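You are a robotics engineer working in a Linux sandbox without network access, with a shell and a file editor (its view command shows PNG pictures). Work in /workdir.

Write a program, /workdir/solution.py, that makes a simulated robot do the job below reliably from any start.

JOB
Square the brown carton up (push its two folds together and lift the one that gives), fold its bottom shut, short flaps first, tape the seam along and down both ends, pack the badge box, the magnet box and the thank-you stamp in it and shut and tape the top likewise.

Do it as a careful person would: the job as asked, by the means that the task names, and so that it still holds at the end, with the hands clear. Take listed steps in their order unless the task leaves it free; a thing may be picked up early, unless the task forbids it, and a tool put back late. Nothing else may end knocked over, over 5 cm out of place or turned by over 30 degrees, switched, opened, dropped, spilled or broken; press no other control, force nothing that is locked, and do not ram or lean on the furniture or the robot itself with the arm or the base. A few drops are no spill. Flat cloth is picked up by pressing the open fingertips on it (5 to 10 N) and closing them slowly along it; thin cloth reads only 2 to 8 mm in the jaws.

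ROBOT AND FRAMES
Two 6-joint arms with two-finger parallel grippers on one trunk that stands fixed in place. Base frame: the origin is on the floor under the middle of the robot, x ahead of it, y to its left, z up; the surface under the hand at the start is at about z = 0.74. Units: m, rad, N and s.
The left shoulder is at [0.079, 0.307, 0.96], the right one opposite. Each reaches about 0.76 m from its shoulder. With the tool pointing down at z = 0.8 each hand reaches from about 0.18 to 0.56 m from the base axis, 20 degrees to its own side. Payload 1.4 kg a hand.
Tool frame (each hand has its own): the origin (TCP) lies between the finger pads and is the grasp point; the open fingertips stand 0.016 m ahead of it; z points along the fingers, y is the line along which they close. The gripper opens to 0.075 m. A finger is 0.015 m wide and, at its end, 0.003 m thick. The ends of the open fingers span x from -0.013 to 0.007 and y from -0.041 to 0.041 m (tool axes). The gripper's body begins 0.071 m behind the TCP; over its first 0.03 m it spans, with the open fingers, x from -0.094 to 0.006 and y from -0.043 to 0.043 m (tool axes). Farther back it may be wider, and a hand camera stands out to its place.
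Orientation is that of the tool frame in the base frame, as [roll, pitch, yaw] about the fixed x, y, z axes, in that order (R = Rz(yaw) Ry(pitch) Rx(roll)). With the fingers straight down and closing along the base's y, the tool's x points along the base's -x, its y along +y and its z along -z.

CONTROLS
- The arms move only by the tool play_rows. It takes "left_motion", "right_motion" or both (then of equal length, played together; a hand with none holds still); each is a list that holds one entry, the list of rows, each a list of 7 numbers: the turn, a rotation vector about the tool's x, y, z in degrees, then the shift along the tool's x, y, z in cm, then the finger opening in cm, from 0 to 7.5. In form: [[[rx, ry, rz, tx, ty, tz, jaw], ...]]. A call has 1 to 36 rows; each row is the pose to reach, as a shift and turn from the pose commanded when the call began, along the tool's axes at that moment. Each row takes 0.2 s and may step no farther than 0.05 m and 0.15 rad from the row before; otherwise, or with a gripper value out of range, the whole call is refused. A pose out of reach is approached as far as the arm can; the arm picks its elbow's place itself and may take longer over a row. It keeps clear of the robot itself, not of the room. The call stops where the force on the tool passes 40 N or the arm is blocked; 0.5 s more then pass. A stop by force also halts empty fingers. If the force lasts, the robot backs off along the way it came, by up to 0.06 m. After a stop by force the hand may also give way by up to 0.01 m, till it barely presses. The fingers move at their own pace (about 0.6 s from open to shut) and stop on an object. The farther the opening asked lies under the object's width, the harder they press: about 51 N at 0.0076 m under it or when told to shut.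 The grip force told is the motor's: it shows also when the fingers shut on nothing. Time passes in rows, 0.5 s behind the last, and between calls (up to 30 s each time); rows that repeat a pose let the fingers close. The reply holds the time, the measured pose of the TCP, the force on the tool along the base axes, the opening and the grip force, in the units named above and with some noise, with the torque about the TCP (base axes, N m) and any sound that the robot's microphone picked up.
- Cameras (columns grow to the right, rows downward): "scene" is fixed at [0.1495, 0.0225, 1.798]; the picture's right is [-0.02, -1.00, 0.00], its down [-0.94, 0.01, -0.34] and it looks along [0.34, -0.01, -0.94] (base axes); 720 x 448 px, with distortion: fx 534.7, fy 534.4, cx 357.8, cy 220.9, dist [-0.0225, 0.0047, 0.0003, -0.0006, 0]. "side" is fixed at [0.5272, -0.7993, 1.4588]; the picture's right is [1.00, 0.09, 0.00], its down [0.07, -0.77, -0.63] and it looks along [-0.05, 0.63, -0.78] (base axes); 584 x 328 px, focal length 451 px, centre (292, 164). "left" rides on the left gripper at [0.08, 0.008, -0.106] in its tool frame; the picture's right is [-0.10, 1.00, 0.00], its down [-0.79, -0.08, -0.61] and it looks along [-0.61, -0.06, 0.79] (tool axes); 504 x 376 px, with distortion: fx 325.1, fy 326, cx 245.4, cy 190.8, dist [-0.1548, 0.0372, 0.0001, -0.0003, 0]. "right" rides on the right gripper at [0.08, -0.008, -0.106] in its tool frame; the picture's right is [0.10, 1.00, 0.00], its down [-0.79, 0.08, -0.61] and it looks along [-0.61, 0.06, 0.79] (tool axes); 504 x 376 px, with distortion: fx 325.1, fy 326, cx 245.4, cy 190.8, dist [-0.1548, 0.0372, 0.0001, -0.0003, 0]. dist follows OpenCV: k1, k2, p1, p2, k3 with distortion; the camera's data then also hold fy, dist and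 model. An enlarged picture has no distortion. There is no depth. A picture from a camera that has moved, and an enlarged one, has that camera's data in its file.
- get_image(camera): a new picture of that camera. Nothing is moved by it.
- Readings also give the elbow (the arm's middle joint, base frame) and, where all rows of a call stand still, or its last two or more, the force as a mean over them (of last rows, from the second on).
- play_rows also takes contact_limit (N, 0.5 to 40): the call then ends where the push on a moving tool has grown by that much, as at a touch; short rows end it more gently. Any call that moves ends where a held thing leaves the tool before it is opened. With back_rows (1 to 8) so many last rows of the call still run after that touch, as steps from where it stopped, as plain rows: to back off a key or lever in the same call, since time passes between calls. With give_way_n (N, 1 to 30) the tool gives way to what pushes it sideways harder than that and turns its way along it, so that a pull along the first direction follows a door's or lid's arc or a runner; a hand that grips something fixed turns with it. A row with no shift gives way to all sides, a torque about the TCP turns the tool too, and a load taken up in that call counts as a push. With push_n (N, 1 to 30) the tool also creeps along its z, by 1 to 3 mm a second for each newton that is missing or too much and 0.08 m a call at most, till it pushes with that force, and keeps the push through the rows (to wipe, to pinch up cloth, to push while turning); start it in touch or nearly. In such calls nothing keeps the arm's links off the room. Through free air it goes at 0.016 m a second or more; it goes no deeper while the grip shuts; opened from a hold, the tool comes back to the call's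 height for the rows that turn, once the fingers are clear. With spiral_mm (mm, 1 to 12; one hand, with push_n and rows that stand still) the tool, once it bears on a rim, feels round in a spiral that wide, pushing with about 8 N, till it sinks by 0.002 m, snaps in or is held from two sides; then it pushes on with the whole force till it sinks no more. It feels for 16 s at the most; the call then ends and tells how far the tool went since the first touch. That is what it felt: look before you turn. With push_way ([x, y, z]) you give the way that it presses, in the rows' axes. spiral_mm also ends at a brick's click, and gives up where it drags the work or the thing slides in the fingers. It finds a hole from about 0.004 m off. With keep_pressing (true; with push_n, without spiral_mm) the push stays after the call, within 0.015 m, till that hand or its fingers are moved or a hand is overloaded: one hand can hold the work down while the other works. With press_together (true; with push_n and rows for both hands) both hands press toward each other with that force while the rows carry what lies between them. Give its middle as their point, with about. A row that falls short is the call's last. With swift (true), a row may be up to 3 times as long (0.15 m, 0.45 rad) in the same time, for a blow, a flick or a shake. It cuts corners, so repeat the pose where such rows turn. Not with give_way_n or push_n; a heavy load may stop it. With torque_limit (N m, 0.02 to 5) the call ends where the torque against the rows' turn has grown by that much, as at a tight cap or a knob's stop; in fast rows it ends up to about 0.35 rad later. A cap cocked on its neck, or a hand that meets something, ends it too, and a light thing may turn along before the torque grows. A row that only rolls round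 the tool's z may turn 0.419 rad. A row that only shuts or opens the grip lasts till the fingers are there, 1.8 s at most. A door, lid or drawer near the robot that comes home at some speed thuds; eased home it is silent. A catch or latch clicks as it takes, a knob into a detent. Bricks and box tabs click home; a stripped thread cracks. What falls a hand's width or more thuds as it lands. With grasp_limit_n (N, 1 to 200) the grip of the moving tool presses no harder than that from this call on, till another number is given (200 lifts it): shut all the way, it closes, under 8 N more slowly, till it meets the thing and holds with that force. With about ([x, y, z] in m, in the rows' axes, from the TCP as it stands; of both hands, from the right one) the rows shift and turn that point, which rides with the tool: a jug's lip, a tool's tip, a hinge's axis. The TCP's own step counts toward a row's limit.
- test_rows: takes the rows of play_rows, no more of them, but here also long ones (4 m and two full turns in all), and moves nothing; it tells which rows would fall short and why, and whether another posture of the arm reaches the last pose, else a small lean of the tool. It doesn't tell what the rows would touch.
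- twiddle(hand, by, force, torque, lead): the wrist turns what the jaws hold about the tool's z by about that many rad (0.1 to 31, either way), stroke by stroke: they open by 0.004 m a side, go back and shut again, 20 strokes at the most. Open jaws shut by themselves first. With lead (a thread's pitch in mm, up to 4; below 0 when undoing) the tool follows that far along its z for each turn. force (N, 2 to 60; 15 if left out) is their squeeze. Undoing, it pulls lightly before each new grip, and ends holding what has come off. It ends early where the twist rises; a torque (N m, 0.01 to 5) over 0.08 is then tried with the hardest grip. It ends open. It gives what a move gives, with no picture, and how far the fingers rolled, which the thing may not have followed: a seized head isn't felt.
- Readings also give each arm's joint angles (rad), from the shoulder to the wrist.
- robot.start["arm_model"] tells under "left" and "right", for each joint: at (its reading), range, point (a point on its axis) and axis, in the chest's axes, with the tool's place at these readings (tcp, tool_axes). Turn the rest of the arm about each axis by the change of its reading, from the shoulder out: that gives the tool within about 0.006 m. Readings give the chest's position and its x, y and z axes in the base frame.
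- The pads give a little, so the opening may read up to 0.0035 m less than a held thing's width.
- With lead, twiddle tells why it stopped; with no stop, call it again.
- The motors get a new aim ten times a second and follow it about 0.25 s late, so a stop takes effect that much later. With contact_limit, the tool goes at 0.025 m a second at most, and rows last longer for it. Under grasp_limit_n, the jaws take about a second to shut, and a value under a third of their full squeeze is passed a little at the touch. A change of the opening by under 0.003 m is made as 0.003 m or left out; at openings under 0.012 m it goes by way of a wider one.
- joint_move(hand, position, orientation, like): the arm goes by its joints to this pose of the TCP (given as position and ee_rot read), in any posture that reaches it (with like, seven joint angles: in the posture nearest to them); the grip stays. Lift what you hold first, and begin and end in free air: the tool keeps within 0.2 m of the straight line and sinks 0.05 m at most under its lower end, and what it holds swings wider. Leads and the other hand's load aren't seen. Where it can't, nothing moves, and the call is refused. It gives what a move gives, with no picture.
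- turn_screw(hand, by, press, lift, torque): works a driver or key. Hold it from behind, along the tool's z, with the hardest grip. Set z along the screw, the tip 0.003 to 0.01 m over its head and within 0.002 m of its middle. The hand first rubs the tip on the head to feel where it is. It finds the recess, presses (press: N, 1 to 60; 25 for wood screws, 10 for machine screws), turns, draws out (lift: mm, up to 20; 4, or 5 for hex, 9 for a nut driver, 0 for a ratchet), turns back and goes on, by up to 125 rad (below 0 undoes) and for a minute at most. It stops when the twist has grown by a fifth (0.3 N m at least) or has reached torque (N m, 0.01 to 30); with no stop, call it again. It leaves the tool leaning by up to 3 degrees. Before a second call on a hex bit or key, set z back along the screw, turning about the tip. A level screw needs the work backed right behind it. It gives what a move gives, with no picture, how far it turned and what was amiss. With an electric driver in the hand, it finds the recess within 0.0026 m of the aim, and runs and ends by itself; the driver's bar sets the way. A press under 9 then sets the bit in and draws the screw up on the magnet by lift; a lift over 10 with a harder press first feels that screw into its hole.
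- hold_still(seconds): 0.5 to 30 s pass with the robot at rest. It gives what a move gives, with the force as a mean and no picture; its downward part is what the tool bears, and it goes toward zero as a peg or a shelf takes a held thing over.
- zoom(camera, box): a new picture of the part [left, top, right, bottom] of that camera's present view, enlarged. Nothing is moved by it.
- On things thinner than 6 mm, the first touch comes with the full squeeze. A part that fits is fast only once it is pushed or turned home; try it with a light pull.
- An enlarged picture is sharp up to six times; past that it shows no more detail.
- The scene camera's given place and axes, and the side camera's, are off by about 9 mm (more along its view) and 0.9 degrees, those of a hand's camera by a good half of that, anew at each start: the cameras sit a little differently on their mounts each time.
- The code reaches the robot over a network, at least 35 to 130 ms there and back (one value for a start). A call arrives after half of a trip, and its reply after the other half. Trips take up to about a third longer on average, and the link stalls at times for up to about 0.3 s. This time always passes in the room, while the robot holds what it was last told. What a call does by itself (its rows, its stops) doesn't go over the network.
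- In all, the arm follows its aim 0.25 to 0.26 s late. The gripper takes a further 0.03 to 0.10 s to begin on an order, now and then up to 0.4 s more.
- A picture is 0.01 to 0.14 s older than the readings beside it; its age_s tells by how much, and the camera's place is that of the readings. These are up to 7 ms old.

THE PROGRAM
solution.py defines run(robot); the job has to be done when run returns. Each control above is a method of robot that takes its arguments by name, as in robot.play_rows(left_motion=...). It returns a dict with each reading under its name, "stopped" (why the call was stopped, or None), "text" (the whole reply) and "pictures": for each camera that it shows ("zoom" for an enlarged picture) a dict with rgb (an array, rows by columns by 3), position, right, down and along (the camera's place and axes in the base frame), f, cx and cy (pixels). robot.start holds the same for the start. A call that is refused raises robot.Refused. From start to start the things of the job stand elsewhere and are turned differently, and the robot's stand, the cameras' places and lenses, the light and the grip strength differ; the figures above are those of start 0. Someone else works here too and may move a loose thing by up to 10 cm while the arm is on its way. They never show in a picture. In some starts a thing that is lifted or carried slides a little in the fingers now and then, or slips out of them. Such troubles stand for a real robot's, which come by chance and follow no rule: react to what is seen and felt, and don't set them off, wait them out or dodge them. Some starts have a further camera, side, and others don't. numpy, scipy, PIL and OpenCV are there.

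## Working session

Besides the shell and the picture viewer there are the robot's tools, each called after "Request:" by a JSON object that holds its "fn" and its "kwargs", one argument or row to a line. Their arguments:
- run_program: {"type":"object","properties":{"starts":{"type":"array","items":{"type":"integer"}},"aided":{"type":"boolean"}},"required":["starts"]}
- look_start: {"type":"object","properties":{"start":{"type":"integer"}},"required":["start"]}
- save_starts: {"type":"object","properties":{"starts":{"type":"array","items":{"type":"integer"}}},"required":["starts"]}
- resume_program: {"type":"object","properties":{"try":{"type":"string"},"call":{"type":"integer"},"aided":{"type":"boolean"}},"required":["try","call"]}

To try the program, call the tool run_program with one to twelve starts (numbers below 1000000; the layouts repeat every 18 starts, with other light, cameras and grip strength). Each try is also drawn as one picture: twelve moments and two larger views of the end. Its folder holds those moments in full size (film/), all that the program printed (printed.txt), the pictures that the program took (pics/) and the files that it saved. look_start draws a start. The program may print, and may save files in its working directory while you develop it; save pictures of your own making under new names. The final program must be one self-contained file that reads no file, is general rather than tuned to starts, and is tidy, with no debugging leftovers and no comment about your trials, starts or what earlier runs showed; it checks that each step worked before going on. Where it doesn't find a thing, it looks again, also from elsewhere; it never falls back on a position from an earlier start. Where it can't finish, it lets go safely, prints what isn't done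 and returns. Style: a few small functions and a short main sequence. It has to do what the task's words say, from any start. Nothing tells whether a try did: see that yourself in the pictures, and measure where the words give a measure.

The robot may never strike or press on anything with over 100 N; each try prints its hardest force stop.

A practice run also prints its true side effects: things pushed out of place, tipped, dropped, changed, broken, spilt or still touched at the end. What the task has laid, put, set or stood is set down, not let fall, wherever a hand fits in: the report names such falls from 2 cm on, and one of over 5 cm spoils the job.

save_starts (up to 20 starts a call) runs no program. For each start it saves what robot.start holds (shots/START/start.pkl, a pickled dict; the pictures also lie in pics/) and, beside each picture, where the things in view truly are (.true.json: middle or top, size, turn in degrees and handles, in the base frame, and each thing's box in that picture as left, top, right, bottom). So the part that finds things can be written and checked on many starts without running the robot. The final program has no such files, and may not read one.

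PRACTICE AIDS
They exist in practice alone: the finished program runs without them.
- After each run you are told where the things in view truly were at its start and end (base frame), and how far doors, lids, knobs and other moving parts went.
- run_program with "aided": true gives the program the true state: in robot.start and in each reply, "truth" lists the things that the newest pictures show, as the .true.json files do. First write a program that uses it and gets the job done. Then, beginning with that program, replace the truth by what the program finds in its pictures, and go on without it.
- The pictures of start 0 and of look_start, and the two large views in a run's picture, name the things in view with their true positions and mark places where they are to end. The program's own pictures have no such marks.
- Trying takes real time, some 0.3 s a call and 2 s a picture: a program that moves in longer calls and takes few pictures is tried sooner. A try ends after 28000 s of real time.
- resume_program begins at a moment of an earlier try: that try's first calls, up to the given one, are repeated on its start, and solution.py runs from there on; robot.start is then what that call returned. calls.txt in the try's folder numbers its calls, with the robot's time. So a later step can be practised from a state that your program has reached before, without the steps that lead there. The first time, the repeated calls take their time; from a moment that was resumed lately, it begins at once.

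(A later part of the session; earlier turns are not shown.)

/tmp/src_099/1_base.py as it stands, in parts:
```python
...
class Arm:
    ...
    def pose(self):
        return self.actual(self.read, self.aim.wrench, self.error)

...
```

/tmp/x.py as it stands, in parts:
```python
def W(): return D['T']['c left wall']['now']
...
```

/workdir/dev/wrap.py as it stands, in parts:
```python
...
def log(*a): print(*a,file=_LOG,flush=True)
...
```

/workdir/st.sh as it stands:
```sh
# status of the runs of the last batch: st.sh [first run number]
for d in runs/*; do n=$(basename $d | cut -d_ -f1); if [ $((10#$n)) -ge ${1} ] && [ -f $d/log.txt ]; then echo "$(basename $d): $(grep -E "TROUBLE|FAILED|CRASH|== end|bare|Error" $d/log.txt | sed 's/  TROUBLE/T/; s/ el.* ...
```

Request:
{"fn": "run_program", "kwargs": {
  "starts": [11,12,13,14,15,16],
  "aided": true
}}

```text
start 11: the program ran to its end; ended at 1024 s after 645 calls; force stops 0; side effects: none; picture: runs/099_start11/film.png
truly, at the start (base frame, m): brown carton middle [0.303, -0.123, 0.742], turned -87.0 degrees; badge box middle [0.312, 0.106, 0.755], turned -67.0 degrees; brown carton inside top [0.258, -0.126, 0.818], turned -87.0 degrees; magnet box middle [0.463, 0.123, 0.757], turned 70.0 degrees; thank-you stamp middle [0.556, 0.092, 0.752], turned 66.0 degrees; brown carton left wall middle [0.301, -0.088, 0.748], turned to 2.0 degrees (shut 90.0, open 0.0); brown carton left bottom flap middle [0.216, -0.093, 0.748], turned to 0.0 degrees (shut 90.0, open 0.0); brown carton left top flap middle [0.386, -0.084, 0.748], turned to 0.0 degrees (shut 90.0, open 0.0); brown carton front bottom flap middle [0.214, -0.128, 0.742], turned to 0.0 degrees (shut 90.0, open 0.0);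 brown carton front top flap middle [0.392, -0.119, 0.742], turned to 0.0 degrees (shut 90.0, open 0.0); brown carton back wall middle [0.31, -0.273, 0.751], turned to 178.0 degrees (shut 90.0, open 0.0); brown carton back bottom flap middle [0.222, -0.278, 0.751], turned to 0.0 degrees (shut 90.0, open 0.0); brown carton back top flap middle [0.399, -0.269, 0.751], turned to 0.0 degrees (shut 90.0, open 0.0)
truly, at the end (base frame, m): brown carton middle [0.369, 0.033, 0.792], turned 17.0 degrees; badge box middle [0.391, -0.01, 0.76], turned 19.0 degrees; brown carton inside top [0.391, -0.04, 0.748], turned 17.0 degrees; magnet box middle [0.412, -0.067, 0.763], turned 17.0 degrees; thank-you stamp middle [0.393, -0.013, 0.788], turned 17.0 degrees; teal tape gun middle [0.463, -0.539, 0.769], turned -4.0 degrees; brown carton left top flap middle [0.324, -0.06, 0.837], turned to 93.8 degrees (shut 90.0, open 0.0); brown carton back top flap middle [0.409, -0.075, 0.843], turned to 90.5 degrees (shut 90.0, open 0.0); brown carton back wall middle [0.42, -0.112, 0.792], turned to 92.6 degrees (shut 90.0, open 0.0); brown carton left wall middle [0.288, -0.072, 0.792], turned to 87.4 degrees (shut 90.0, open 0.0); brown carton front top flap middle [0.38, -0.003, 0.843], turned to 90.4 degrees (shut 90.0, open 0.0)
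truly, parts that move: brown carton left wall turns from 90 (shut) to 0 (open) degrees: 2 at the start, 2 to 135 on the way, 87.4 at the end; brown carton left bottom flap turns from 90 (shut) to 0 (open) degrees: 0 at the start, 0 to 166.1 on the way, 93.6 at the end; brown carton left top flap turns from 90 (shut) to 0 (open) degrees: 0 at the start, 0 to 162.1 on the way, 93.8 at the end; brown carton front bottom flap turns from 90 (shut) to 0 (open) degrees: 0 at the start, -0.2 to 90.6 on the way, 90 at the end; brown carton front top flap turns from 90 (shut) to 0 (open) degrees: 0 at the start, -0.9 to 90.4 on the way, 90.4 at the end; brown carton back wall turns from 90 (shut) to 0 (open) degrees: 178 at the start, 45 to 178 on the way, 92.6 at the end; brown carton back bottom flap turns from 90 (shut) to 0 (open) degrees: 0 at the start, -21.8 to 90.5 on the way, 90 at the end; brown carton back top flap turns from 90 (shut) to 0 (open) degrees: 0 at the start, -2.5 to 90.5 on the way, 90.5 at the end
clear_table: the thank-you stamp is not in the fingers
clear_table: stopped in row 4 (left hand): the arm was blocked (hand on something outside); the commanded pose is now the measured one
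tape: stopped in row 7 (right hand): the held thing left the tool; the commanded pose is now the measured one

start 12: the program ran to its end; ended at 856 s after 545 calls; force stops 0; side effects: none; picture: runs/099_start12/film.png
truly, at the start (base frame, m): brown carton middle [0.426, -0.145, 0.742], turned -75.0 degrees; badge box middle [0.31, 0.207, 0.755], turned 26.0 degrees; brown carton inside top [0.383, -0.156, 0.818], turned -75.0 degrees; magnet box middle [0.451, 0.061, 0.757], turned 89.0 degrees; thank-you stamp middle [0.601, 0.12, 0.752], turned 119.0 degrees; brown carton left bottom flap middle [0.335, -0.132, 0.748], turned to 0.0 degrees (shut 90.0, open 0.0); brown carton front bottom flap middle [0.341, -0.167, 0.742], turned to 0.0 degrees (shut 90.0, open 0.0); brown carton left wall middle [0.418, -0.111, 0.748], turned to 2.0 degrees (shut 90.0, open 0.0); brown carton back bottom flap middle [0.379, -0.312, 0.751], turned to 0.0 degrees (shut 90.0, open 0.0); brown carton back wall middle [0.465, -0.29, 0.751], turned to 178.0 degrees (shut 90.0, open 0.0); brown carton left top flap middle [0.5, -0.089, 0.748], turned to 0.0 degrees (shut 90.0, open 0.0); brown carton front top flap middle [0.512, -0.122, 0.742], turned to 0.0 degrees (shut 90.0, open 0.0); brown carton back top flap middle [0.55, -0.267, 0.751], turned to 0.0 degrees (shut 90.0, open 0.0); teal tape gun middle [0.445, -0.499, 0.769], turned 24.0 degrees
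truly, at the end (base frame, m): brown carton middle [0.36, 0.026, 0.792], turned 17.0 degrees; badge box middle [0.385, -0.016, 0.761], turned 20.0 degrees; brown carton inside top [0.383, -0.048, 0.748], turned 17.0 degrees; magnet box middle [0.403, -0.075, 0.765], turned -162.0 degrees; thank-you stamp middle [0.381, -0.019, 0.788], turned -162.0 degrees; teal tape gun middle [0.441, -0.504, 0.769], turned 25.0 degrees; brown carton left top flap middle [0.315, -0.067, 0.836], turned to 94.5 degrees (shut 90.0, open 0.0); brown carton back top flap middle [0.4, -0.083, 0.843], turned to 90.5 degrees (shut 90.0, open 0.0); brown carton back wall middle [0.412, -0.119, 0.792], turned to 92.5 degrees (shut 90.0, open 0.0); brown carton left wall middle [0.279, -0.08, 0.792], turned to 87.5 degrees (shut 90.0, open 0.0); brown carton front top flap middle [0.371, -0.011, 0.843], turned to 90.4 degrees (shut 90.0, open 0.0); brown carton left bottom flap middle [0.315, -0.067, 0.745], turned to 89.7 degrees (shut 90.0, open 0.0)
truly, parts that move: brown carton left bottom flap turns from 90 (shut) to 0 (open) degrees: 0 at the start, 0 to 166.3 on the way, 89.7 at the end; brown carton front bottom flap turns from 90 (shut) to 0 (open) degrees: 0 at the start, 0 to 90.5 on the way, 90 at the end; brown carton left wall turns from 90 (shut) to 0 (open) degrees: 2 at the start, 2 to 135 on the way, 87.5 at the end; brown carton back bottom flap turns from 90 (shut) to 0 (open) degrees: 0 at the start, -21.5 to 90.4 on the way, 90 at the end; brown carton back wall turns from 90 (shut) to 0 (open) degrees: 178 at the start, 45 to 178 on the way, 92.5 at the end; brown carton left top flap turns from 90 (shut) to 0 (open) degrees: 0 at the start, 0 to 162.6 on the way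, 94.5 at the end; brown carton front top flap turns from 90 (shut) to 0 (open) degrees: 0 at the start, -0.8 to 90.4 on the way, 90.4 at the end; brown carton back top flap turns from 90 (shut) to 0 (open) degrees: 0 at the start, -1 to 90.5 on the way, 90.5 at the end
tape: the carton has moved

start 13: the program ran to its end; ended at 1238 s after 790 calls; force stops 1, the hardest at 171 N; side effects: none; picture: runs/099_start13/film.png
truly, at the start (base frame, m): brown carton middle [0.513, -0.088, 0.742], turned -95.0 degrees; badge box middle [0.316, 0.066, 0.755], turned -110.0 degrees; brown carton inside top [0.469, -0.085, 0.818], turned -95.0 degrees; magnet box middle [0.428, 0.133, 0.757], turned -24.0 degrees; thank-you stamp middle [0.549, 0.076, 0.752], turned 171.0 degrees; brown carton back bottom flap middle [0.412, -0.23, 0.751], turned to 0.0 degrees (shut 90.0, open 0.0); brown carton front bottom flap middle [0.425, -0.081, 0.742], turned to 0.0 degrees (shut 90.0, open 0.0); brown carton left bottom flap middle [0.432, -0.046, 0.748], turned to 0.0 degrees (shut 90.0, open 0.0); brown carton right bottom flap middle [0.413, -0.266, 0.744], turned to -0.0 degrees (shut 90.0, open 0.0); brown carton back wall middle [0.501, -0.238, 0.751], turned to 178.0 degrees (shut 90.0, open 0.0); brown carton left wall middle [0.516, -0.053, 0.748], turned to 2.0 degrees (shut 90.0, open 0.0); brown carton right wall middle [0.498, -0.273, 0.744], turned to 2.0 degrees (shut 90.0, open 0.0); brown carton back top flap middle [0.589, -0.245, 0.751], turned to 0.0 degrees (shut 90.0, open 0.0); brown carton front top flap middle [0.602, -0.096, 0.742], turned to 0.0 degrees (shut 90.0, open 0.0); brown carton left top flap middle [0.601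, -0.061, 0.748], turned to 0.0 degrees (shut 90.0, open 0.0); brown carton right top flap middle [0.583, -0.28, 0.744], turned to -0.0 degrees (shut 90.0, open 0.0)
truly, at the end (base frame, m): brown carton middle [0.338, 0.035, 0.792], turned 16.0 degrees; badge box middle [0.363, -0.009, 0.761], turned -162.0 degrees; brown carton inside top [0.36, -0.038, 0.748], turned 16.0 degrees; magnet box middle [0.38, -0.066, 0.763], turned 16.0 degrees; thank-you stamp middle [0.358, -0.01, 0.788], turned -163.0 degrees; teal tape gun middle [0.457, -0.47, 0.769], turned 31.0 degrees; brown carton back top flap middle [0.376, -0.074, 0.843], turned to 90.6 degrees (shut 90.0, open 0.0); brown carton back wall middle [0.387, -0.11, 0.792], turned to 92.3 degrees (shut 90.0, open 0.0); brown carton left top flap middle [0.291, -0.057, 0.834], turned to 97.7 degrees (shut 90.0, open 0.0); brown carton left wall middle [0.255, -0.069, 0.792], turned to 87.7 degrees (shut 90.0, open 0.0); brown carton front top flap middle [0.349, -0.001, 0.843], turned to 90.5 degrees (shut 90.0, open 0.0)
truly, parts that move: brown carton back bottom flap turns from 90 (shut) to 0 (open) degrees: 0 at the start, -22.1 to 90.5 on the way, 90 at the end; brown carton front bottom flap turns from 90 (shut) to 0 (open) degrees: 0 at the start, 0 to 90.5 on the way, 90 at the end; brown carton left bottom flap turns from 90 (shut) to 0 (open) degrees: 0 at the start, 0 to 167.1 on the way, 93.3 at the end; brown carton right bottom flap turns from 90 (shut) to 0 (open) degrees: -0 at the start, -0 to 163.6 on the way, 89.7 at the end; brown carton back wall turns from 90 (shut) to 0 (open) degrees: 178 at the start, 45 to 178 on the way, 92.3 at the end; brown carton left wall turns from 90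 (shut) to 0 (open) degrees: 2 at the start, 2 to 135 on the way, 87.7 at the end; brown carton right wall turns from 90 (shut) to 0 (open) degrees: 2 at the start, 2 to 135 on the way, 87.7 at the end; brown carton back top flap turns from 90 (shut) to 0 (open) degrees: 0 at the start, -2.3 to 90.6 on the way, 90.6 at the end
stand: right hand out of reach, approached as far as the arm can
tape: stopped in row 7 (right hand): the held thing left the tool; the commanded pose is now the measured one
tape: stopped in row 1 (left hand): the force on the tool passed its limit at 171 N (the readings are from after the stop); the commanded pose is now the measured one
tape: right hand out of reach, approached as far as the arm can
tape: right hand out of reach, approached as far as the arm can
tape: right hand out of reach, approached as far as the arm can

start 14: the program ran to its end; ended at 1122 s after 691 calls; force stops 1, the hardest at 173 N; side effects: none; picture: runs/099_start14/film.png
truly, at the start (base frame, m): badge box middle [0.451, -0.01, 0.755], turned -33.0 degrees; brown carton inside top [0.414, -0.192, 0.818], turned -112.0 degrees; magnet box middle [0.436, 0.163, 0.757], turned 96.0 degrees; thank-you stamp middle [0.701, 0.06, 0.752], turned -178.0 degrees; brown carton front bottom flap middle [0.373, -0.175, 0.742], turned to 0.0 degrees (shut 90.0, open 0.0); brown carton left bottom flap middle [0.39, -0.144, 0.748], turned to 0.0 degrees (shut 90.0, open 0.0); brown carton back bottom flap middle [0.318, -0.314, 0.751], turned to 0.0 degrees (shut 90.0, open 0.0); brown carton left wall middle [0.469, -0.175, 0.748], turned to 2.0 degrees (shut 90.0, open 0.0); brown carton back wall middle [0.4, -0.347, 0.751], turned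 to 178.0 degrees (shut 90.0, open 0.0); brown carton front top flap middle [0.538, -0.241, 0.742], turned to 0.0 degrees (shut 90.0, open 0.0); brown carton left top flap middle [0.548, -0.207, 0.748], turned to 0.0 degrees (shut 90.0, open 0.0); brown carton back top flap middle [0.483, -0.38, 0.751], turned to 0.0 degrees (shut 90.0, open 0.0)
truly, at the end (base frame, m): brown carton middle [0.359, 0.032, 0.792], turned 19.0 degrees; badge box middle [0.386, -0.012, 0.761], turned 20.0 degrees; brown carton inside top [0.383, -0.041, 0.748], turned 19.0 degrees; thank-you stamp middle [0.386, -0.012, 0.788], turned -161.0 degrees; brown carton left top flap middle [0.315, -0.062, 0.834], turned to 98.2 degrees (shut 90.0, open 0.0); brown carton back top flap middle [0.401, -0.075, 0.843], turned to 90.5 degrees (shut 90.0, open 0.0); brown carton back wall middle [0.413, -0.111, 0.792], turned to 92.4 degrees (shut 90.0, open 0.0); brown carton left wall middle [0.28, -0.075, 0.792], turned to 87.6 degrees (shut 90.0, open 0.0); brown carton front top flap middle [0.371, -0.004, 0.843], turned to 90.5 degrees (shut 90.0, open 0.0)
truly, parts that move: brown carton front bottom flap turns from 90 (shut) to 0 (open) degrees: 0 at the start, 0 to 90.5 on the way, 90 at the end; brown carton left bottom flap turns from 90 (shut) to 0 (open) degrees: 0 at the start, 0 to 166.9 on the way, 92.8 at the end; brown carton back bottom flap turns from 90 (shut) to 0 (open) degrees: 0 at the start, -21.6 to 90.6 on the way, 90 at the end; brown carton left wall turns from 90 (shut) to 0 (open) degrees: 2 at the start, 2 to 135 on the way, 87.6 at the end; brown carton back wall turns from 90 (shut) to 0 (open) degrees: 178 at the start, 45 to 178 on the way, 92.4 at the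 end; brown carton front top flap turns from 90 (shut) to 0 (open) degrees: 0 at the start, -0.8 to 90.8 on the way, 90.5 at the end; brown carton left top flap turns from 90 (shut) to 0 (open) degrees: 0 at the start, 0 to 167.3 on the way, 98.2 at the end; brown carton back top flap turns from 90 (shut) to 0 (open) degrees: 0 at the start, -1 to 90.5 on the way, 90.5 at the end
tape: stopped in row 3 (left hand): the force on the tool passed its limit at 173 N (the readings are from after the stop); the commanded pose is now the measured one

start 15: the program ran to its end; ended at 1096 s after 727 calls; force stops 0; side effects: none; picture: runs/099_start15/film.png
truly, at the start (base frame, m): brown carton middle [0.33, -0.055, 0.742], turned -84.0 degrees; badge box middle [0.413, 0.148, 0.755], turned 78.0 degrees; brown carton inside top [0.286, -0.06, 0.818], turned -84.0 degrees; magnet box middle [0.611, 0.204, 0.757], turned 142.0 degrees; thank-you stamp middle [0.498, 0.107, 0.752], turned 74.0 degrees; brown carton front bottom flap middle [0.242, -0.065, 0.742], turned to 0.0 degrees (shut 90.0, open 0.0); brown carton left wall middle [0.326, -0.02, 0.748], turned to 2.0 degrees (shut 90.0, open 0.0); brown carton back wall middle [0.346, -0.204, 0.751], turned to 178.0 degrees (shut 90.0, open 0.0); brown carton left bottom flap middle [0.242, -0.029, 0.748], turned to 0.0 degrees (shut 90.0, open 0.0); brown carton back bottom flap middle [0.258, -0.214, 0.751], turned to 0.0 degrees (shut 90.0, open 0.0); brown carton right wall middle [0.35, -0.239, 0.744], turned to 2.0 degrees (shut 90.0, open 0.0); brown carton front top flap middle [0.418, -0.045, 0.742], turned to 0.0 degrees (shut 90.0, open 0.0); brown carton right bottom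 flap middle [0.266, -0.248, 0.744], turned to -0.0 degrees (shut 90.0, open 0.0); brown carton left top flap middle [0.411, -0.011, 0.748], turned to 0.0 degrees (shut 90.0, open 0.0); brown carton back top flap middle [0.435, -0.194, 0.751], turned to 0.0 degrees (shut 90.0, open 0.0); brown carton right top flap middle [0.435, -0.23, 0.744], turned to -0.0 degrees (shut 90.0, open 0.0)
truly, at the end (base frame, m): brown carton middle [0.356, 0.041, 0.792], turned 16.0 degrees; badge box middle [0.379, -0.002, 0.761], turned 18.0 degrees; brown carton inside top [0.377, -0.033, 0.748], turned 16.0 degrees; magnet box middle [0.395, -0.062, 0.765], turned -164.0 degrees; thank-you stamp middle [0.376, -0.009, 0.788], turned 17.0 degrees; teal tape gun middle [0.446, -0.464, 0.769], turned -12.0 degrees; brown carton back top flap middle [0.394, -0.068, 0.843], turned to 90.7 degrees (shut 90.0, open 0.0); brown carton left top flap middle [0.309, -0.051, 0.834], turned to 97.5 degrees (shut 90.0, open 0.0); brown carton back wall middle [0.405, -0.105, 0.792], turned to 92.6 degrees (shut 90.0, open 0.0); brown carton left wall middle [0.273, -0.063, 0.792], turned to 87.4 degrees (shut 90.0, open 0.0); brown carton front top flap middle [0.367, 0.004, 0.843], turned to 90.5 degrees (shut 90.0, open 0.0)
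truly, parts that move: brown carton front bottom flap turns from 90 (shut) to 0 (open) degrees: 0 at the start, 0 to 90.4 on the way, 90 at the end; brown carton left wall turns from 90 (shut) to 0 (open) degrees: 2 at the start, 2 to 135 on the way, 87.4 at the end; brown carton back wall turns from 90 (shut) to 0 (open) degrees: 178 at the start, 45 to 178 on the way, 92.6 at the end; brown carton left bottom flap turns from 90 (shut) to 0 (open) degrees: 0 at the start, 0 to 169.6 on the way, 89.7 at the end; brown carton back bottom flap turns from 90 (shut) to 0 (open) degrees: 0 at the start, -21.9 to 90.6 on the way, 90 at the end; brown carton right wall turns from 90 (shut) to 0 (open) degrees: 2 at the start, 2 to 135 on the way, 87.4 at the end; brown carton front top flap turns from 90 (shut) to 0 (open) degrees: 0 at the start, -2 to 90.5 on the way, 90.5 at the end; brown carton right bottom flap turns from 90 (shut) to 0 (open) degrees: -0 at the start, -0 to 165.9 on the way, 89.7 at the end
tape: the tape has a gap
tape: the tape has a gap

start 16: the program ran to its end; ended at 285 s after 178 calls; force stops 0; side effects: none; picture: runs/099_start16/film.png
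truly, at the start (base frame, m): brown carton middle [0.371, -0.258, 0.742], turned -92.0 degrees; badge box middle [0.366, -0.077, 0.755], turned -15.0 degrees; brown carton inside top [0.326, -0.256, 0.818], turned -92.0 degrees; magnet box middle [0.292, 0.034, 0.757], turned 5.0 degrees; thank-you stamp middle [0.272, -0.066, 0.752], turned -148.0 degrees; brown carton back wall middle [0.365, -0.407, 0.751], turned to 178.0 degrees (shut 90.0, open 0.0); brown carton back bottom flap middle [0.276, -0.404, 0.751], turned to 0.0 degrees (shut 90.0, open 0.0); brown carton right wall middle [0.363, -0.443, 0.744], turned to 2.0 degrees (shut 90.0, open 0.0); brown carton right bottom flap middle [0.278, -0.439, 0.744], turned to -0.0 degrees (shut 90.0, open 0.0); brown carton back top flap middle [0.453, -0.411, 0.751], turned to 0.0 degrees (shut 90.0, open 0.0); brown carton right top flap middle [0.448, -0.446, 0.744], turned to -0.0 degrees (shut 90.0, open 0.0); brown carton front bottom flap middle [0.282, -0.254, 0.742], turned to 0.0 degrees (shut 90.0, open 0.0); brown carton left wall middle [0.372, -0.223, 0.748], turned to 2.0 degrees (shut 90.0, open 0.0); teal tape gun middle [0.385, -0.61, 0.769], turned 9.0 degrees; brown carton left bottom flap middle [0.287, -0.219, 0.748], turned to 0.0 degrees (shut 90.0, open 0.0); brown carton front top flap middle [0.459, -0.261, 0.742], turned to 0.0 degrees (shut 90.0, open 0.0)
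truly, at the end (base frame, m): brown carton middle [0.492, -0.177, 0.866], turned 120.0 degrees; badge box middle [0.499, 0.335, 0.755], turned 1.0 degrees; brown carton inside top [0.425, -0.216, 0.911], turned 120.0 degrees; magnet box middle [0.295, 0.332, 0.757], turned 1.0 degrees; thank-you stamp middle [0.395, 0.331, 0.752], turned -179.0 degrees; brown carton back bottom flap middle [0.342, -0.226, 0.955], turned to -5.9 degrees (shut 90.0, open 0.0); brown carton left bottom flap middle [0.474, -0.298, 0.951], turned to 0.0 degrees (shut 90.0, open 0.0); brown carton back wall middle [0.345, -0.224, 0.866], turned to 102.9 degrees (shut 90.0, open 0.0); brown carton left wall middle [0.474, -0.298, 0.866], turned to 77.1 degrees (shut 90.0, open 0.0); brown carton right bottom flap middle [0.363, -0.105, 0.951], turned to 2.1 degrees (shut 90.0, open 0.0); brown carton front bottom flap middle [0.492, -0.177, 0.955], turned to 0.2 degrees (shut 90.0, open 0.0); brown carton back top flap middle [0.345, -0.224, 0.778], turned to -0.1 degrees (shut 90.0, open 0.0); brown carton right wall middle [0.363, -0.104, 0.866], turned to 77.1 degrees (shut 90.0, open 0.0); brown carton left top flap middle [0.474, -0.298, 0.782], turned to -0.2 degrees (shut 90.0, open 0.0); teal tape gun middle [0.385, -0.61, 0.769], turned 9.0 degrees; brown carton right top flap middle [0.363, -0.104, 0.782], turned to 0.1 degrees (shut 90.0, open 0.0)
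truly, parts that move: brown carton back wall turns from 90 (shut) to 0 (open) degrees: 178 at the start, 45 to 178 on the way, 102.9 at the end; brown carton back bottom flap turns from 90 (shut) to 0 (open) degrees: 0 at the start, -23 to 0 on the way, -5.9 at the end; brown carton right wall turns from 90 (shut) to 0 (open) degrees: 2 at the start, 2 to 135 on the way, 77.1 at the end; brown carton right bottom flap turns from 90 (shut) to 0 (open) degrees: -0 at the start, -22.2 to 13.2 on the way, 2.1 at the end; brown carton back top flap turns from 90 (shut) to 0 (open) degrees: 0 at the start, -0.5 to 0 on the way, -0.1 at the end; brown carton right top flap turns from 90 (shut) to 0 (open) degrees: -0 at the start, -0 to 0.1 on the way, 0.1 at the end; brown carton front bottom flap turns from 90 (shut) to 0 (open) degrees: 0 at the start, 0 to 0.2 on the way, 0.2 at the end; brown carton left wall turns from 90 (shut) to 0 (open) degrees: 2 at the start, 2 to 135 on the way, 77.1 at the end
stand: right hand out of reach, approached as far as the arm can
fold_short_flaps: the carton does not stand as it should
fold_short_flaps: the carton does not stand as it should
fold_short_flaps: the carton does not stand as it should
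fold_short_flaps: the carton does not stand as it should
```

```bash
cd /workdir && cat > c.sh <<'E'
sed 's/ el-*[0-9]*//; s/ W[0-9]* B/ B/; s/out of reach, approached as far as the arm can//; s/(the readings are.*//; s/; the commanded pose.*//; s/stopped:stopped in //' | cut -c1-${1:-230}
E
chmod +x c.sh; ./st.sh 99 | ./c.sh 900; for s in 13 14; do echo $s; grep -m1 -B12 -A12 "passed its limit at 17" runs/099_start$s/log.txt | ./c.sh 220; done
```

```text
099_start11: T clear_table the thank-you stamp is not in the fingers;T clear_table stopped in row 4 (left hand): the arm was blocked (hand on something outside)
099_start12:   bare [0. 0. 0.];T tape the carton has moved;  bare [0. 0. 0.];== end #545 856s C[386 -46 792] az17 B90/90/90/90 T94/97/90/90;
099_start13: T stand right hand ;T tape stopped in row 7 (right hand): the held thing left the tool
099_start14:   bare [0. 0. 0.];T tape stopped in row 3 (left hand): the force on the tool passed its limit at 173 N 
099_start15:   bare [0.    0.034 0.   ];T tape the tape has a gap;  bare [0. 0. 0.];  bare [0.    0.034 0.   ];T tape the tape has a gap;  bare [0. 0. 0.];== end #727 1096s C[377 -30 792] az17 B90/90/90/90 T98/103/90/91;
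099_start16: T stand right hand ;T fold_short_flaps the carton does not stand as it should;T fold_short_flaps the carton does not stand as it should;T fold_short_flaps the carton does not stand as it should;T fold_short_flaps the carton does not stand as it should;== FAILED fold_short_flaps;
13
#493 784s roll |l[338 195 919] e[0 1 -2]0d F[-2 -2 -1] g75 |r[245 -76 1023] e[1 0 0]0d F[3 0 2] g22 C[381 -37 792] az19 B93/90/90/90 T102/98/91/47
  gun -65 13 7.0 [-0.5 -0.4  0. ] in hand [0 0 -2] [0.7 0.9 0.1] roller true [-64 3 12] read [-64 -1 13] al 55
#494 785s roll |l[338 195 919] e[0 1 -2]0d F[-2 0 0] g75 |r[231 -82 1023] e[0 0 0]0d F[2 1 3] g22 C[381 -37 792] az19 B93/90/90/90 T102/98/91/47
  gun -77 13 7.0 [-0.6 -0.3  0. ] in hand [0 0 -1] [0.8 0.9 0.6] roller true [-76 2 13] read [-77 -1 13] al 54
#495 787s roll |l[338 195 920] e[0 1 -2]0d F[-1 0 0] g75 |r[216 -87 1021] e[0 0 0]0d F[2 1 3] g22 C[381 -37 792] az19 B93/90/90/90 T102/98/91/47
  gun -90 13 7.0 [-0.6 -0.3  0. ] in hand [-1 0 -1] [0.9 0.7 0.7] roller true [-89 2 14] read [-91 -1 13] al 53
#496 pic scene follow_box
  box [381 -37] [18 93 0 95 95 90 90] 0.73 0.92 true C[381 -37 792] az19 B93/90/90/90 T102/98/91/47
#497 789s hold_far_end |l[418 -28 901] e[-1 -3 -1]1d F[-3 3 -1] g75 |r[216 -87 1021] e[-1 0 0]0d F[3 1 2] g22 C[381 -37 792] az19 B93/90/90/90 T102/98/91/47
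#498 792s hold_far_end |l[415 -21 873] e[-4 4 28]0d F[-3 6 34] g74 |r[212 -87 1023] e[-4 0 1]1d F[3 3 0] g22 C[383 -41 792] az18 B93/90/90/90 T106/98/91/58
#499 793s roll |l[415 -21 872] e[-4 4 28]1d F[-4 7 34] g74 |r[205 -88 1018] e[1 1 -1]1d F[4 2 -2] g22 C[383 -41 792] az18 B93/90/90/90 T110/98/91/58
  gun -98 13 6 [-0.5 -0.2  0. ] in hand [-1 0 -1] [0.6 1.5 0.3] roller true [-97 13 13] read [-96 2 13] al 51
#500 794s roll |l[408 -13 847] e[-10 11 3]3d F[-2 1 8] g74 |r[204 -88 1020] e[-1 1 1]1d F[0 -1 1] g22 C[380 -43 792] az20 B93/90/90/90 T113/98/91/52 row 1 (left hand): the force on the tool passed its limit at 171 N 
#501 795s roll |l[408 -13 847] e[-10 11 3]3d F[-1 2 8] g74 |r[203 -88 1018] e[0 0 1]0d F[1 0 -3] g22 C[380 -43 792] az20 B93/90/90/90 T110/98/91/52
  TROUBLE tape stopped in row 1 (left hand): the force on the tool passed its limit at 171 N 
#502 796s let_go |l[408 -13 847] e[-10 11 3]3d F[-1 2 6] g74 |r[203 -88 1018] e[0 0 1]0d F[1 0 -4] g22 C[380 -43 792] az20 B93/90/90/90 T107/98/91/52
#503 798s withdraw |l[431 -30 928] e[21 -15 79]13d F[-1 0 0] g75 |r[201 -87 1026] e[-2 1 7]3d F[-1 0 -3] g22 C[381 -48 792] az20 B93/90/90/90 T98/98/81/52
#504 799s withdraw |l[426 -28 966] e[22 -15 78]15d F[0 0 -2] g75 |r[203 -104 1051] e[0 2 3]2d F[-1 1 -5] g22 C[381 -48 792] az20 B93/90/90/90 T98/98/63/52
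#505 801s withdraw |l[409 -13 1058] e[5 -1 72]15d F[-1 3 -2] g75 |r[204 -105 1149] e[1 2 4]2d F[-1 1 -7] g22 C[381 -48 792] az20 B93/90/90/90 T98/98/54/52
#506 802s back_off |r[203 -105 1150] e[0 2 4]2d F[-1 1 -5] g22 C[381 -48 792] az20 B93/90/90/90 T98/98/54/52
#507 807s put_back |r[423 -502 910] e[-3 1 -1]2d F[-3 2 -5] g22 C[381 -48 792] az20 B93/90/90/90 T98/98/54/52
#508 809s put_back |r[426 -505 792] e[0 -3 1]1d F[0 0 -2] g22 C[381 -48 792] az20 B93/90/90/90 T98/98/54/52
#509 811s put_back |r[426 -506 766] e[0 -3 3]1d F[0 0 -2] g22 C[381 -48 792] az20 B93/90/90/90 T98/98/54/52
#510 812s put_back |r[424 -508 758] e[-2 -5 -2]1d F[0 0 0] g22 C[381 -48 792] az20 B93/90/90/90 T98/98/54/52
#511 814s let_go |r[424 -509 759] e[-2 -6 -2]1d F[0 0 0] g50 C[381 -48 792] az20 B93/90/90/90 T98/98/54/52
14
#507 816s roll |l[325 198 914] e[0 0 -1]0d F[-2 0 -1] g75 |r[269 -69 1026] e[-1 0 0]0d F[2 1 2] g22 C[397 -41 792] az19 B93/90/90/90 T102/96/91/47
  gun -52 13 7.0 [-0.5 -0.7  0. ] in hand [-2 1 -2] [-0.5  0.5  0.9] roller true [-50 1 13] read [-54 -1 13] al 55
#508 817s roll |l[325 198 914] e[0 0 -1]0d F[-1 -1 -1] g75 |r[256 -75 1025] e[0 0 0]0d F[3 1 3] g22 C[397 -41 792] az19 B93/90/90/90 T102/96/91/46
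  gun -65 13 7.0 [-0.4 -0.6  0. ] in hand [-1 1 -2] [-0.9  0.9  0.8] roller true [-62 2 13] read [-65 -1 13] al 54
#509 818s roll |l[325 198 915] e[0 0 -1]0d F[-3 0 0] g75 |r[242 -81 1023] e[0 0 0]0d F[2 0 3] g22 C[397 -41 792] az19 B93/90/90/90 T102/96/91/46
  gun -77 13 7.0 [-0.4 -0.5  0. ] in hand [-3 1 -1] [-0.8  0.6  0.6] roller true [-76 1 13] read [-78 -1 12] al 54
#510 820s roll |l[326 198 915] e[0 0 0]0d F[-2 0 -1] g75 |r[228 -87 1022] e[-1 0 0]0d F[3 0 2] g22 C[397 -41 792] az19 B93/90/90/90 T102/96/91/46
  gun -90 13 7.0 [-0.3 -0.5  0. ] in hand [-2 1 -2] [-0.7  0.7  0.5] roller true [-90 1 13] read [-91 -1 13] al 53
#511 pic scene follow_box
  box [397 -43] [20 91 0 95 95 90 90] 0.74 0.89 true C[397 -41 792] az19 B93/90/90/90 T102/96/91/46
#512 822s hold_far_end |l[435 -32 900] e[0 -3 1]1d F[-2 2 -1] g75 |r[227 -87 1022] e[-2 -1 0]0d F[3 1 1] g22 C[397 -41 792] az19 B93/90/90/90 T102/96/91/46
#513 825s hold_far_end |l[430 -29 869] e[-5 1 27]2d F[-2 7 31] g75 |r[225 -87 1023] e[-4 -1 1]1d F[4 2 0] g22 C[399 -46 792] az19 B93/90/90/90 T104/96/91/58
#514 826s roll |l[428 -20 843] e[-7 9 1]2d F[-1 2 7] g75 |r[217 -89 1023] e[1 3 3]2d F[-1 -1 0] g22 C[396 -48 792] az21 B93/90/90/90 T106/96/91/90 row 3 (left hand): the force on the tool passed its limit at 173 N 
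#515 827s roll |l[428 -20 843] e[-7 9 2]2d F[-1 1 6] g75 |r[218 -89 1021] e[0 0 1]0d F[2 -1 -4] g22 C[396 -48 792] az21 B93/90/90/90 T104/96/91/90
  TROUBLE tape stopped in row 3 (left hand): the force on the tool passed its limit at 173 N 
#516 828s let_go |l[428 -20 843] e[-7 9 2]2d F[-1 1 5] g75 |r[218 -89 1021] e[0 0 1]0d F[0 -1 -3] g22 C[396 -48 792] az21 B93/90/90/90 T101/96/91/90
#517 830s withdraw |l[452 -36 926] e[22 -14 81]14d F[0 -1 -1] g75 |r[216 -87 1031] e[-2 1 10]3d F[2 -1 -2] g22 C[397 -52 792] az21 B93/90/90/90 T98/96/79/52
#518 831s withdraw |l[443 -32 965] e[20 -13 82]16d F[0 0 -2] g75 |r[218 -105 1055] e[0 2 5]2d F[-2 2 -4] g22 C[397 -52 792] az21 B93/90/90/90 T98/96/61/52
#519 833s withdraw |l[426 -14 1057] e[4 5 72]15d F[0 1 -2] g75 |r[220 -106 1156] e[2 1 4]2d F[-1 1 -6] g22 C[397 -52 792] az21 B93/90/90/90 T98/96/54/52
#520 834s back_off |r[220 -106 1156] e[1 1 4]2d F[-2 0 -5] g22 C[397 -52 792] az21 B93/90/90/90 T98/96/54/52
#521 840s put_back |r[498 -632 909] e[-1 -2 7]1d F[-4 3 -5] g22 C[397 -52 792] az21 B93/90/90/90 T98/96/54/52
#522 842s put_back |r[498 -633 789] e[-2 -3 7]1d F[0 0 -3] g22 C[397 -52 792] az21 B93/90/90/90 T98/96/54/52
#523 844s put_back |r[502 -636 764] e[2 -6 10]1d F[0 1 -2] g22 C[397 -52 792] az21 B93/90/90/90 T98/96/54/52
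#524 845s put_back |r[498 -634 754] e[-2 -4 2]1d F[-2 1 2] g22 C[397 -52 792] az21 B93/90/90/90 T98/96/54/52
#525 847s let_go |r[498 -634 755] e[-2 -4 3]1d F[0 0 1] g50 C[397 -52 792] az21 B93/90/90/90 T98/96/54/52
```

```bash
cd /workdir && cat > dev/hl.py <<'E'
import re,sys,glob,numpy as np
for f in sorted(sum((glob.glob('runs/%03d_start*/log.txt'%int(r)) for r in sys.argv[1:]),[])):
    s=''
    for l in open(f):
        m=re.match(r'#\d+ \d+s (hold_flaps|leave_flaps) \|l\[(.*?)\] e\[(.*?)\](\d+)d F\[(.*?)\].*C\[(.*?)\] el(\S+) az(\S+) W\S+ B(\S+) T(\S+)',l)
        if m:
            p,C=np.array(m[2].split(),float),np.array(m[6].split(),float); a=np.radians(float(m[8])); d=p-C; top=float(m[7])>0
            if d[2]>70: 
                continue
            fl=(m[10] if top else m[9]).split('/')[2:]
            if not s: s=f"{f[5:-8]:12s}{'top' if top else 'bot'}"
            s+=f" |{d[0]*np.cos(a)+d[1]*np.sin(a):.0f},{-d[0]*np.sin(a)+d[1]*np.cos(a):.0f} {m[4]}d F{m[5].split()[2]} {'/'.join(fl)}"
            if m[1]=='leave_flaps': print(s); s=''
        elif 'TROUBLE' in l and s: print(s,l.strip()[:50]); s=''
E
python3 dev/hl.py 98 99
```

```text
098_start10 bot |-42,2 1d F17 87/90 |-30,-9 3d F16 88/90 |-29,-11 4d F18 90/90 |-42,-8 2d F18 90/90 |-40,-18 2d F19 90/90 |-35,-19 2d F-2 90/90
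098_start10 top |-45,4 2d F18 86/90 |-37,-4 3d F16 89/91 |-41,2 4d F19 90/91 |-43,1 5d F21 90/91 |-45,-1 7d F28 90/91 |-42,-10 4d F-2 90/91
098_start12 bot |-40,-1 0d F14 87/89 |-57,6 5d F19 90/90 |-64,13 7d F25 90/89 |-48,-5 5d F18 90/49 |-40,-4 4d F19 90/49 |-38,-7 3d F0 91/44
098_start12 bot |-43,4 1d F16 87/91 |-33,-7 3d F16 90/90 |-40,-0 3d F19 90/90 |-39,-6 2d F18 90/90 |-37,-17 1d F19 90/90 |-37,-16 1d F-2 90/90
098_start8  bot |-42,2 1d F18 86/90 |-32,-8 3d F15 89/90 |-32,-8 3d F17 90/90 |-43,-7 2d F19 90/90 |-40,-18 1d F19 90/90 |-38,-12 2d F-2 90/90
098_start8  top |-42,5 2d F19 85/90 |-38,-4 2d F17 90/90 |-43,4 4d F19 90/90 |-44,2 6d F24 91/90 |-46,-0 7d F28 91/90 |-46,4 8d F23 91/90
098_start8  top |-45,4 1d F9 91/90
098_start8  top |-47,14 4d F21 91/90 |-32,-0 3d F16 91/90 |-27,-13 4d F17 91/90 |-26,-15 4d F14 91/90 |-27,-13 3d F14 91/90 |-30,-8 2d F9 90/90
098_start8  top |-45,16 4d F21 90/90 |-29,2 4d F18 90/90 |-24,-11 4d F18 90/90 |-23,-14 4d F15 90/90 |-23,-13 4d F14 90/90 |-27,-8 3d F10 90/90
098_start8  top |-45,16 4d F22 90/90 |-29,1 4d F18 90/90 |-25,-11 4d F18 90/90 |-25,-14 4d F16 90/90 |-25,-14 4d F13 90/90 |-28,-8 2d F10 90/91
098_start9  bot |-43,4 1d F14 88/90 |-32,-7 3d F15 90/90 |-37,-3 3d F17 90/90 |-42,-1 2d F18 90/90 |-40,-12 1d F18 90/90 |-39,-5 2d F-2 90/90
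099_start11 bot |-43,-0 1d F17 87/90 |-37,-4 2d F14 88/90 |-31,-12 3d F15 87/90 |-31,-14 4d F13 88/90 |-32,-15 4d F14 89/90 |-48,-6 2d F19 90/90 |-49,-0 1d F-3 90/90
099_start11 top |-42,1 1d F19 88/90 |-36,-2 2d F12 88/90 |-33,-9 3d F12 89/90 |-37,-8 3d F12 90/90 |-39,-8 3d F13 90/90 |-49,-1 2d F19 90/90 |-47,12 2d F-1 90/90
099_start11 top |-49,13 4d F21 90/90 |-40,6 5d F18 90/90 |-33,-3 3d F16 90/90 |-35,-4 2d F16 90/90 |-35,-10 3d F14 90/90 |-44,-3 2d F20 90/90 |-45,10 2d F-1 90/90
099_start12 bot |-41,1 0d F14 85/88 |-37,-2 2d F14 90/90 |-32,-8 2d F14 90/90 |-39,-5 2d F15 90/90 |-41,-1 2d F17 90/90 |-40,-5 2d F18 90/90 |-43,4 1d F-2 90/90
099_start12 top |-43,1 0d F15 88/90 |-46,-0 2d F12 90/90 |-51,3 4d F14 90/90 |-57,8 6d F20 90/89 |-63,17 9d F26 90/52 |-60,16 7d F27 90/52 TROUBLE tape the carton has moved
099_start12 top |-45,6 2d F19 86/90 |-39,2 3d F14 86/90 |-34,-6 3d F13 87/90 |-34,-9 3d F12 90/90 |-34,-11 4d F13 90/90 |-46,-5 3d F18 90/90 |-48,10 2d F-1 90/90
099_start13 bot |-41,1 1d F14 86/90 |-39,-1 3d F14 87/90 |-34,-8 3d F14 88/90 |-31,-12 3d F13 90/90 |-33,-14 4d F14 90/90 |-49,-2 2d F19 90/90 |-49,8 1d F-2 90/90
099_start13 top |-40,5 1d F16 84/90 |-45,5 3d F14 85/90 |-40,-1 3d F14 90/90 |-44,2 5d F17 90/90 |-49,12 6d F24 90/52 |-49,14 7d F32 91/52 |-54,23 1d F-2 91/47
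099_start13 top |-42,9 2d F18 83/90 |-37,5 3d F12 84/90 |-32,-2 3d F14 87/90 |-30,-7 3d F13 89/90 |-31,-9 4d F11 90/90 |-47,-3 2d F18 90/90 |-49,9 2d F-2 90/91
099_start13 top |-45,13 3d F19 90/91 |-36,7 5d F18 90/91 |-29,-1 3d F15 90/91 |-26,-5 3d F13 90/91 |-26,-13 4d F12 90/91 |-38,-10 2d F18 90/91 |-42,3 2d F-2 90/91
099_start13 top |-45,13 4d F20 90/90 |-36,7 4d F18 90/91 |-28,-1 3d F14 90/91 |-26,-6 4d F13 90/91 |-25,-13 4d F11 90/91 |-40,-9 2d F18 90/91 |-43,4 2d F-2 90/91
099_start14 bot |-42,2 2d F13 84/90 |-43,2 3d F14 86/90 |-37,-5 3d F14 89/90 |-42,-4 3d F16 90/90 |-43,2 4d F20 90/90 |-38,-5 3d F18 90/90 |-36,3 1d F-1 90/90
099_start14 top |-44,10 2d F16 72/86 |-52,12 6d F14 79/90 |-57,13 8d F16 88/90 |-61,17 9d F18 90/87 |-67,27 11d F27 90/51 |-64,24 9d F24 90/51 |-73,35 1d F0 91/48
099_start14 top |-45,6 2d F15 85/90 |-41,4 3d F14 86/90 |-36,-4 3d F13 89/90 |-40,-3 3d F13 90/90 |-40,0 4d F15 90/90 |-42,2 4d F20 90/90 |-42,13 2d F-2 90/90
099_start15 bot |-47,2 1d F16 88/90 |-39,-3 2d F15 89/90 |-35,-10 3d F16 90/90 |-35,-14 4d F15 90/90 |-36,-15 4d F15 90/90 |-49,-4 2d F19 90/90 |-47,9 2d F-2 90/90
099_start15 bot |-50,8 2d F17 90/90 |-40,1 2d F16 90/90 |-35,-7 2d F15 90/90 |-37,-9 2d F16 90/90 |-37,-12 3d F16 90/90 |-49,-6 2d F20 90/90 |-46,5 1d F-1 90/91
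099_start15 top |-47,2 1d F18 87/91 |-39,-2 2d F15 89/91 |-35,-10 3d F14 89/91 |-39,-9 3d F12 90/91 |-41,-8 3d F14 90/91 |-51,1 2d F19 90/91 |-49,14 2d F-1 90/91
099_start15 top |-52,13 3d F21 90/91 |-43,6 4d F20 90/91 |-37,-4 3d F15 90/91 |-38,-7 2d F16 90/91 |-38,-13 3d F13 90/91 |-44,-6 3d F20 90/91 |-43,6 2d F0 90/91
```

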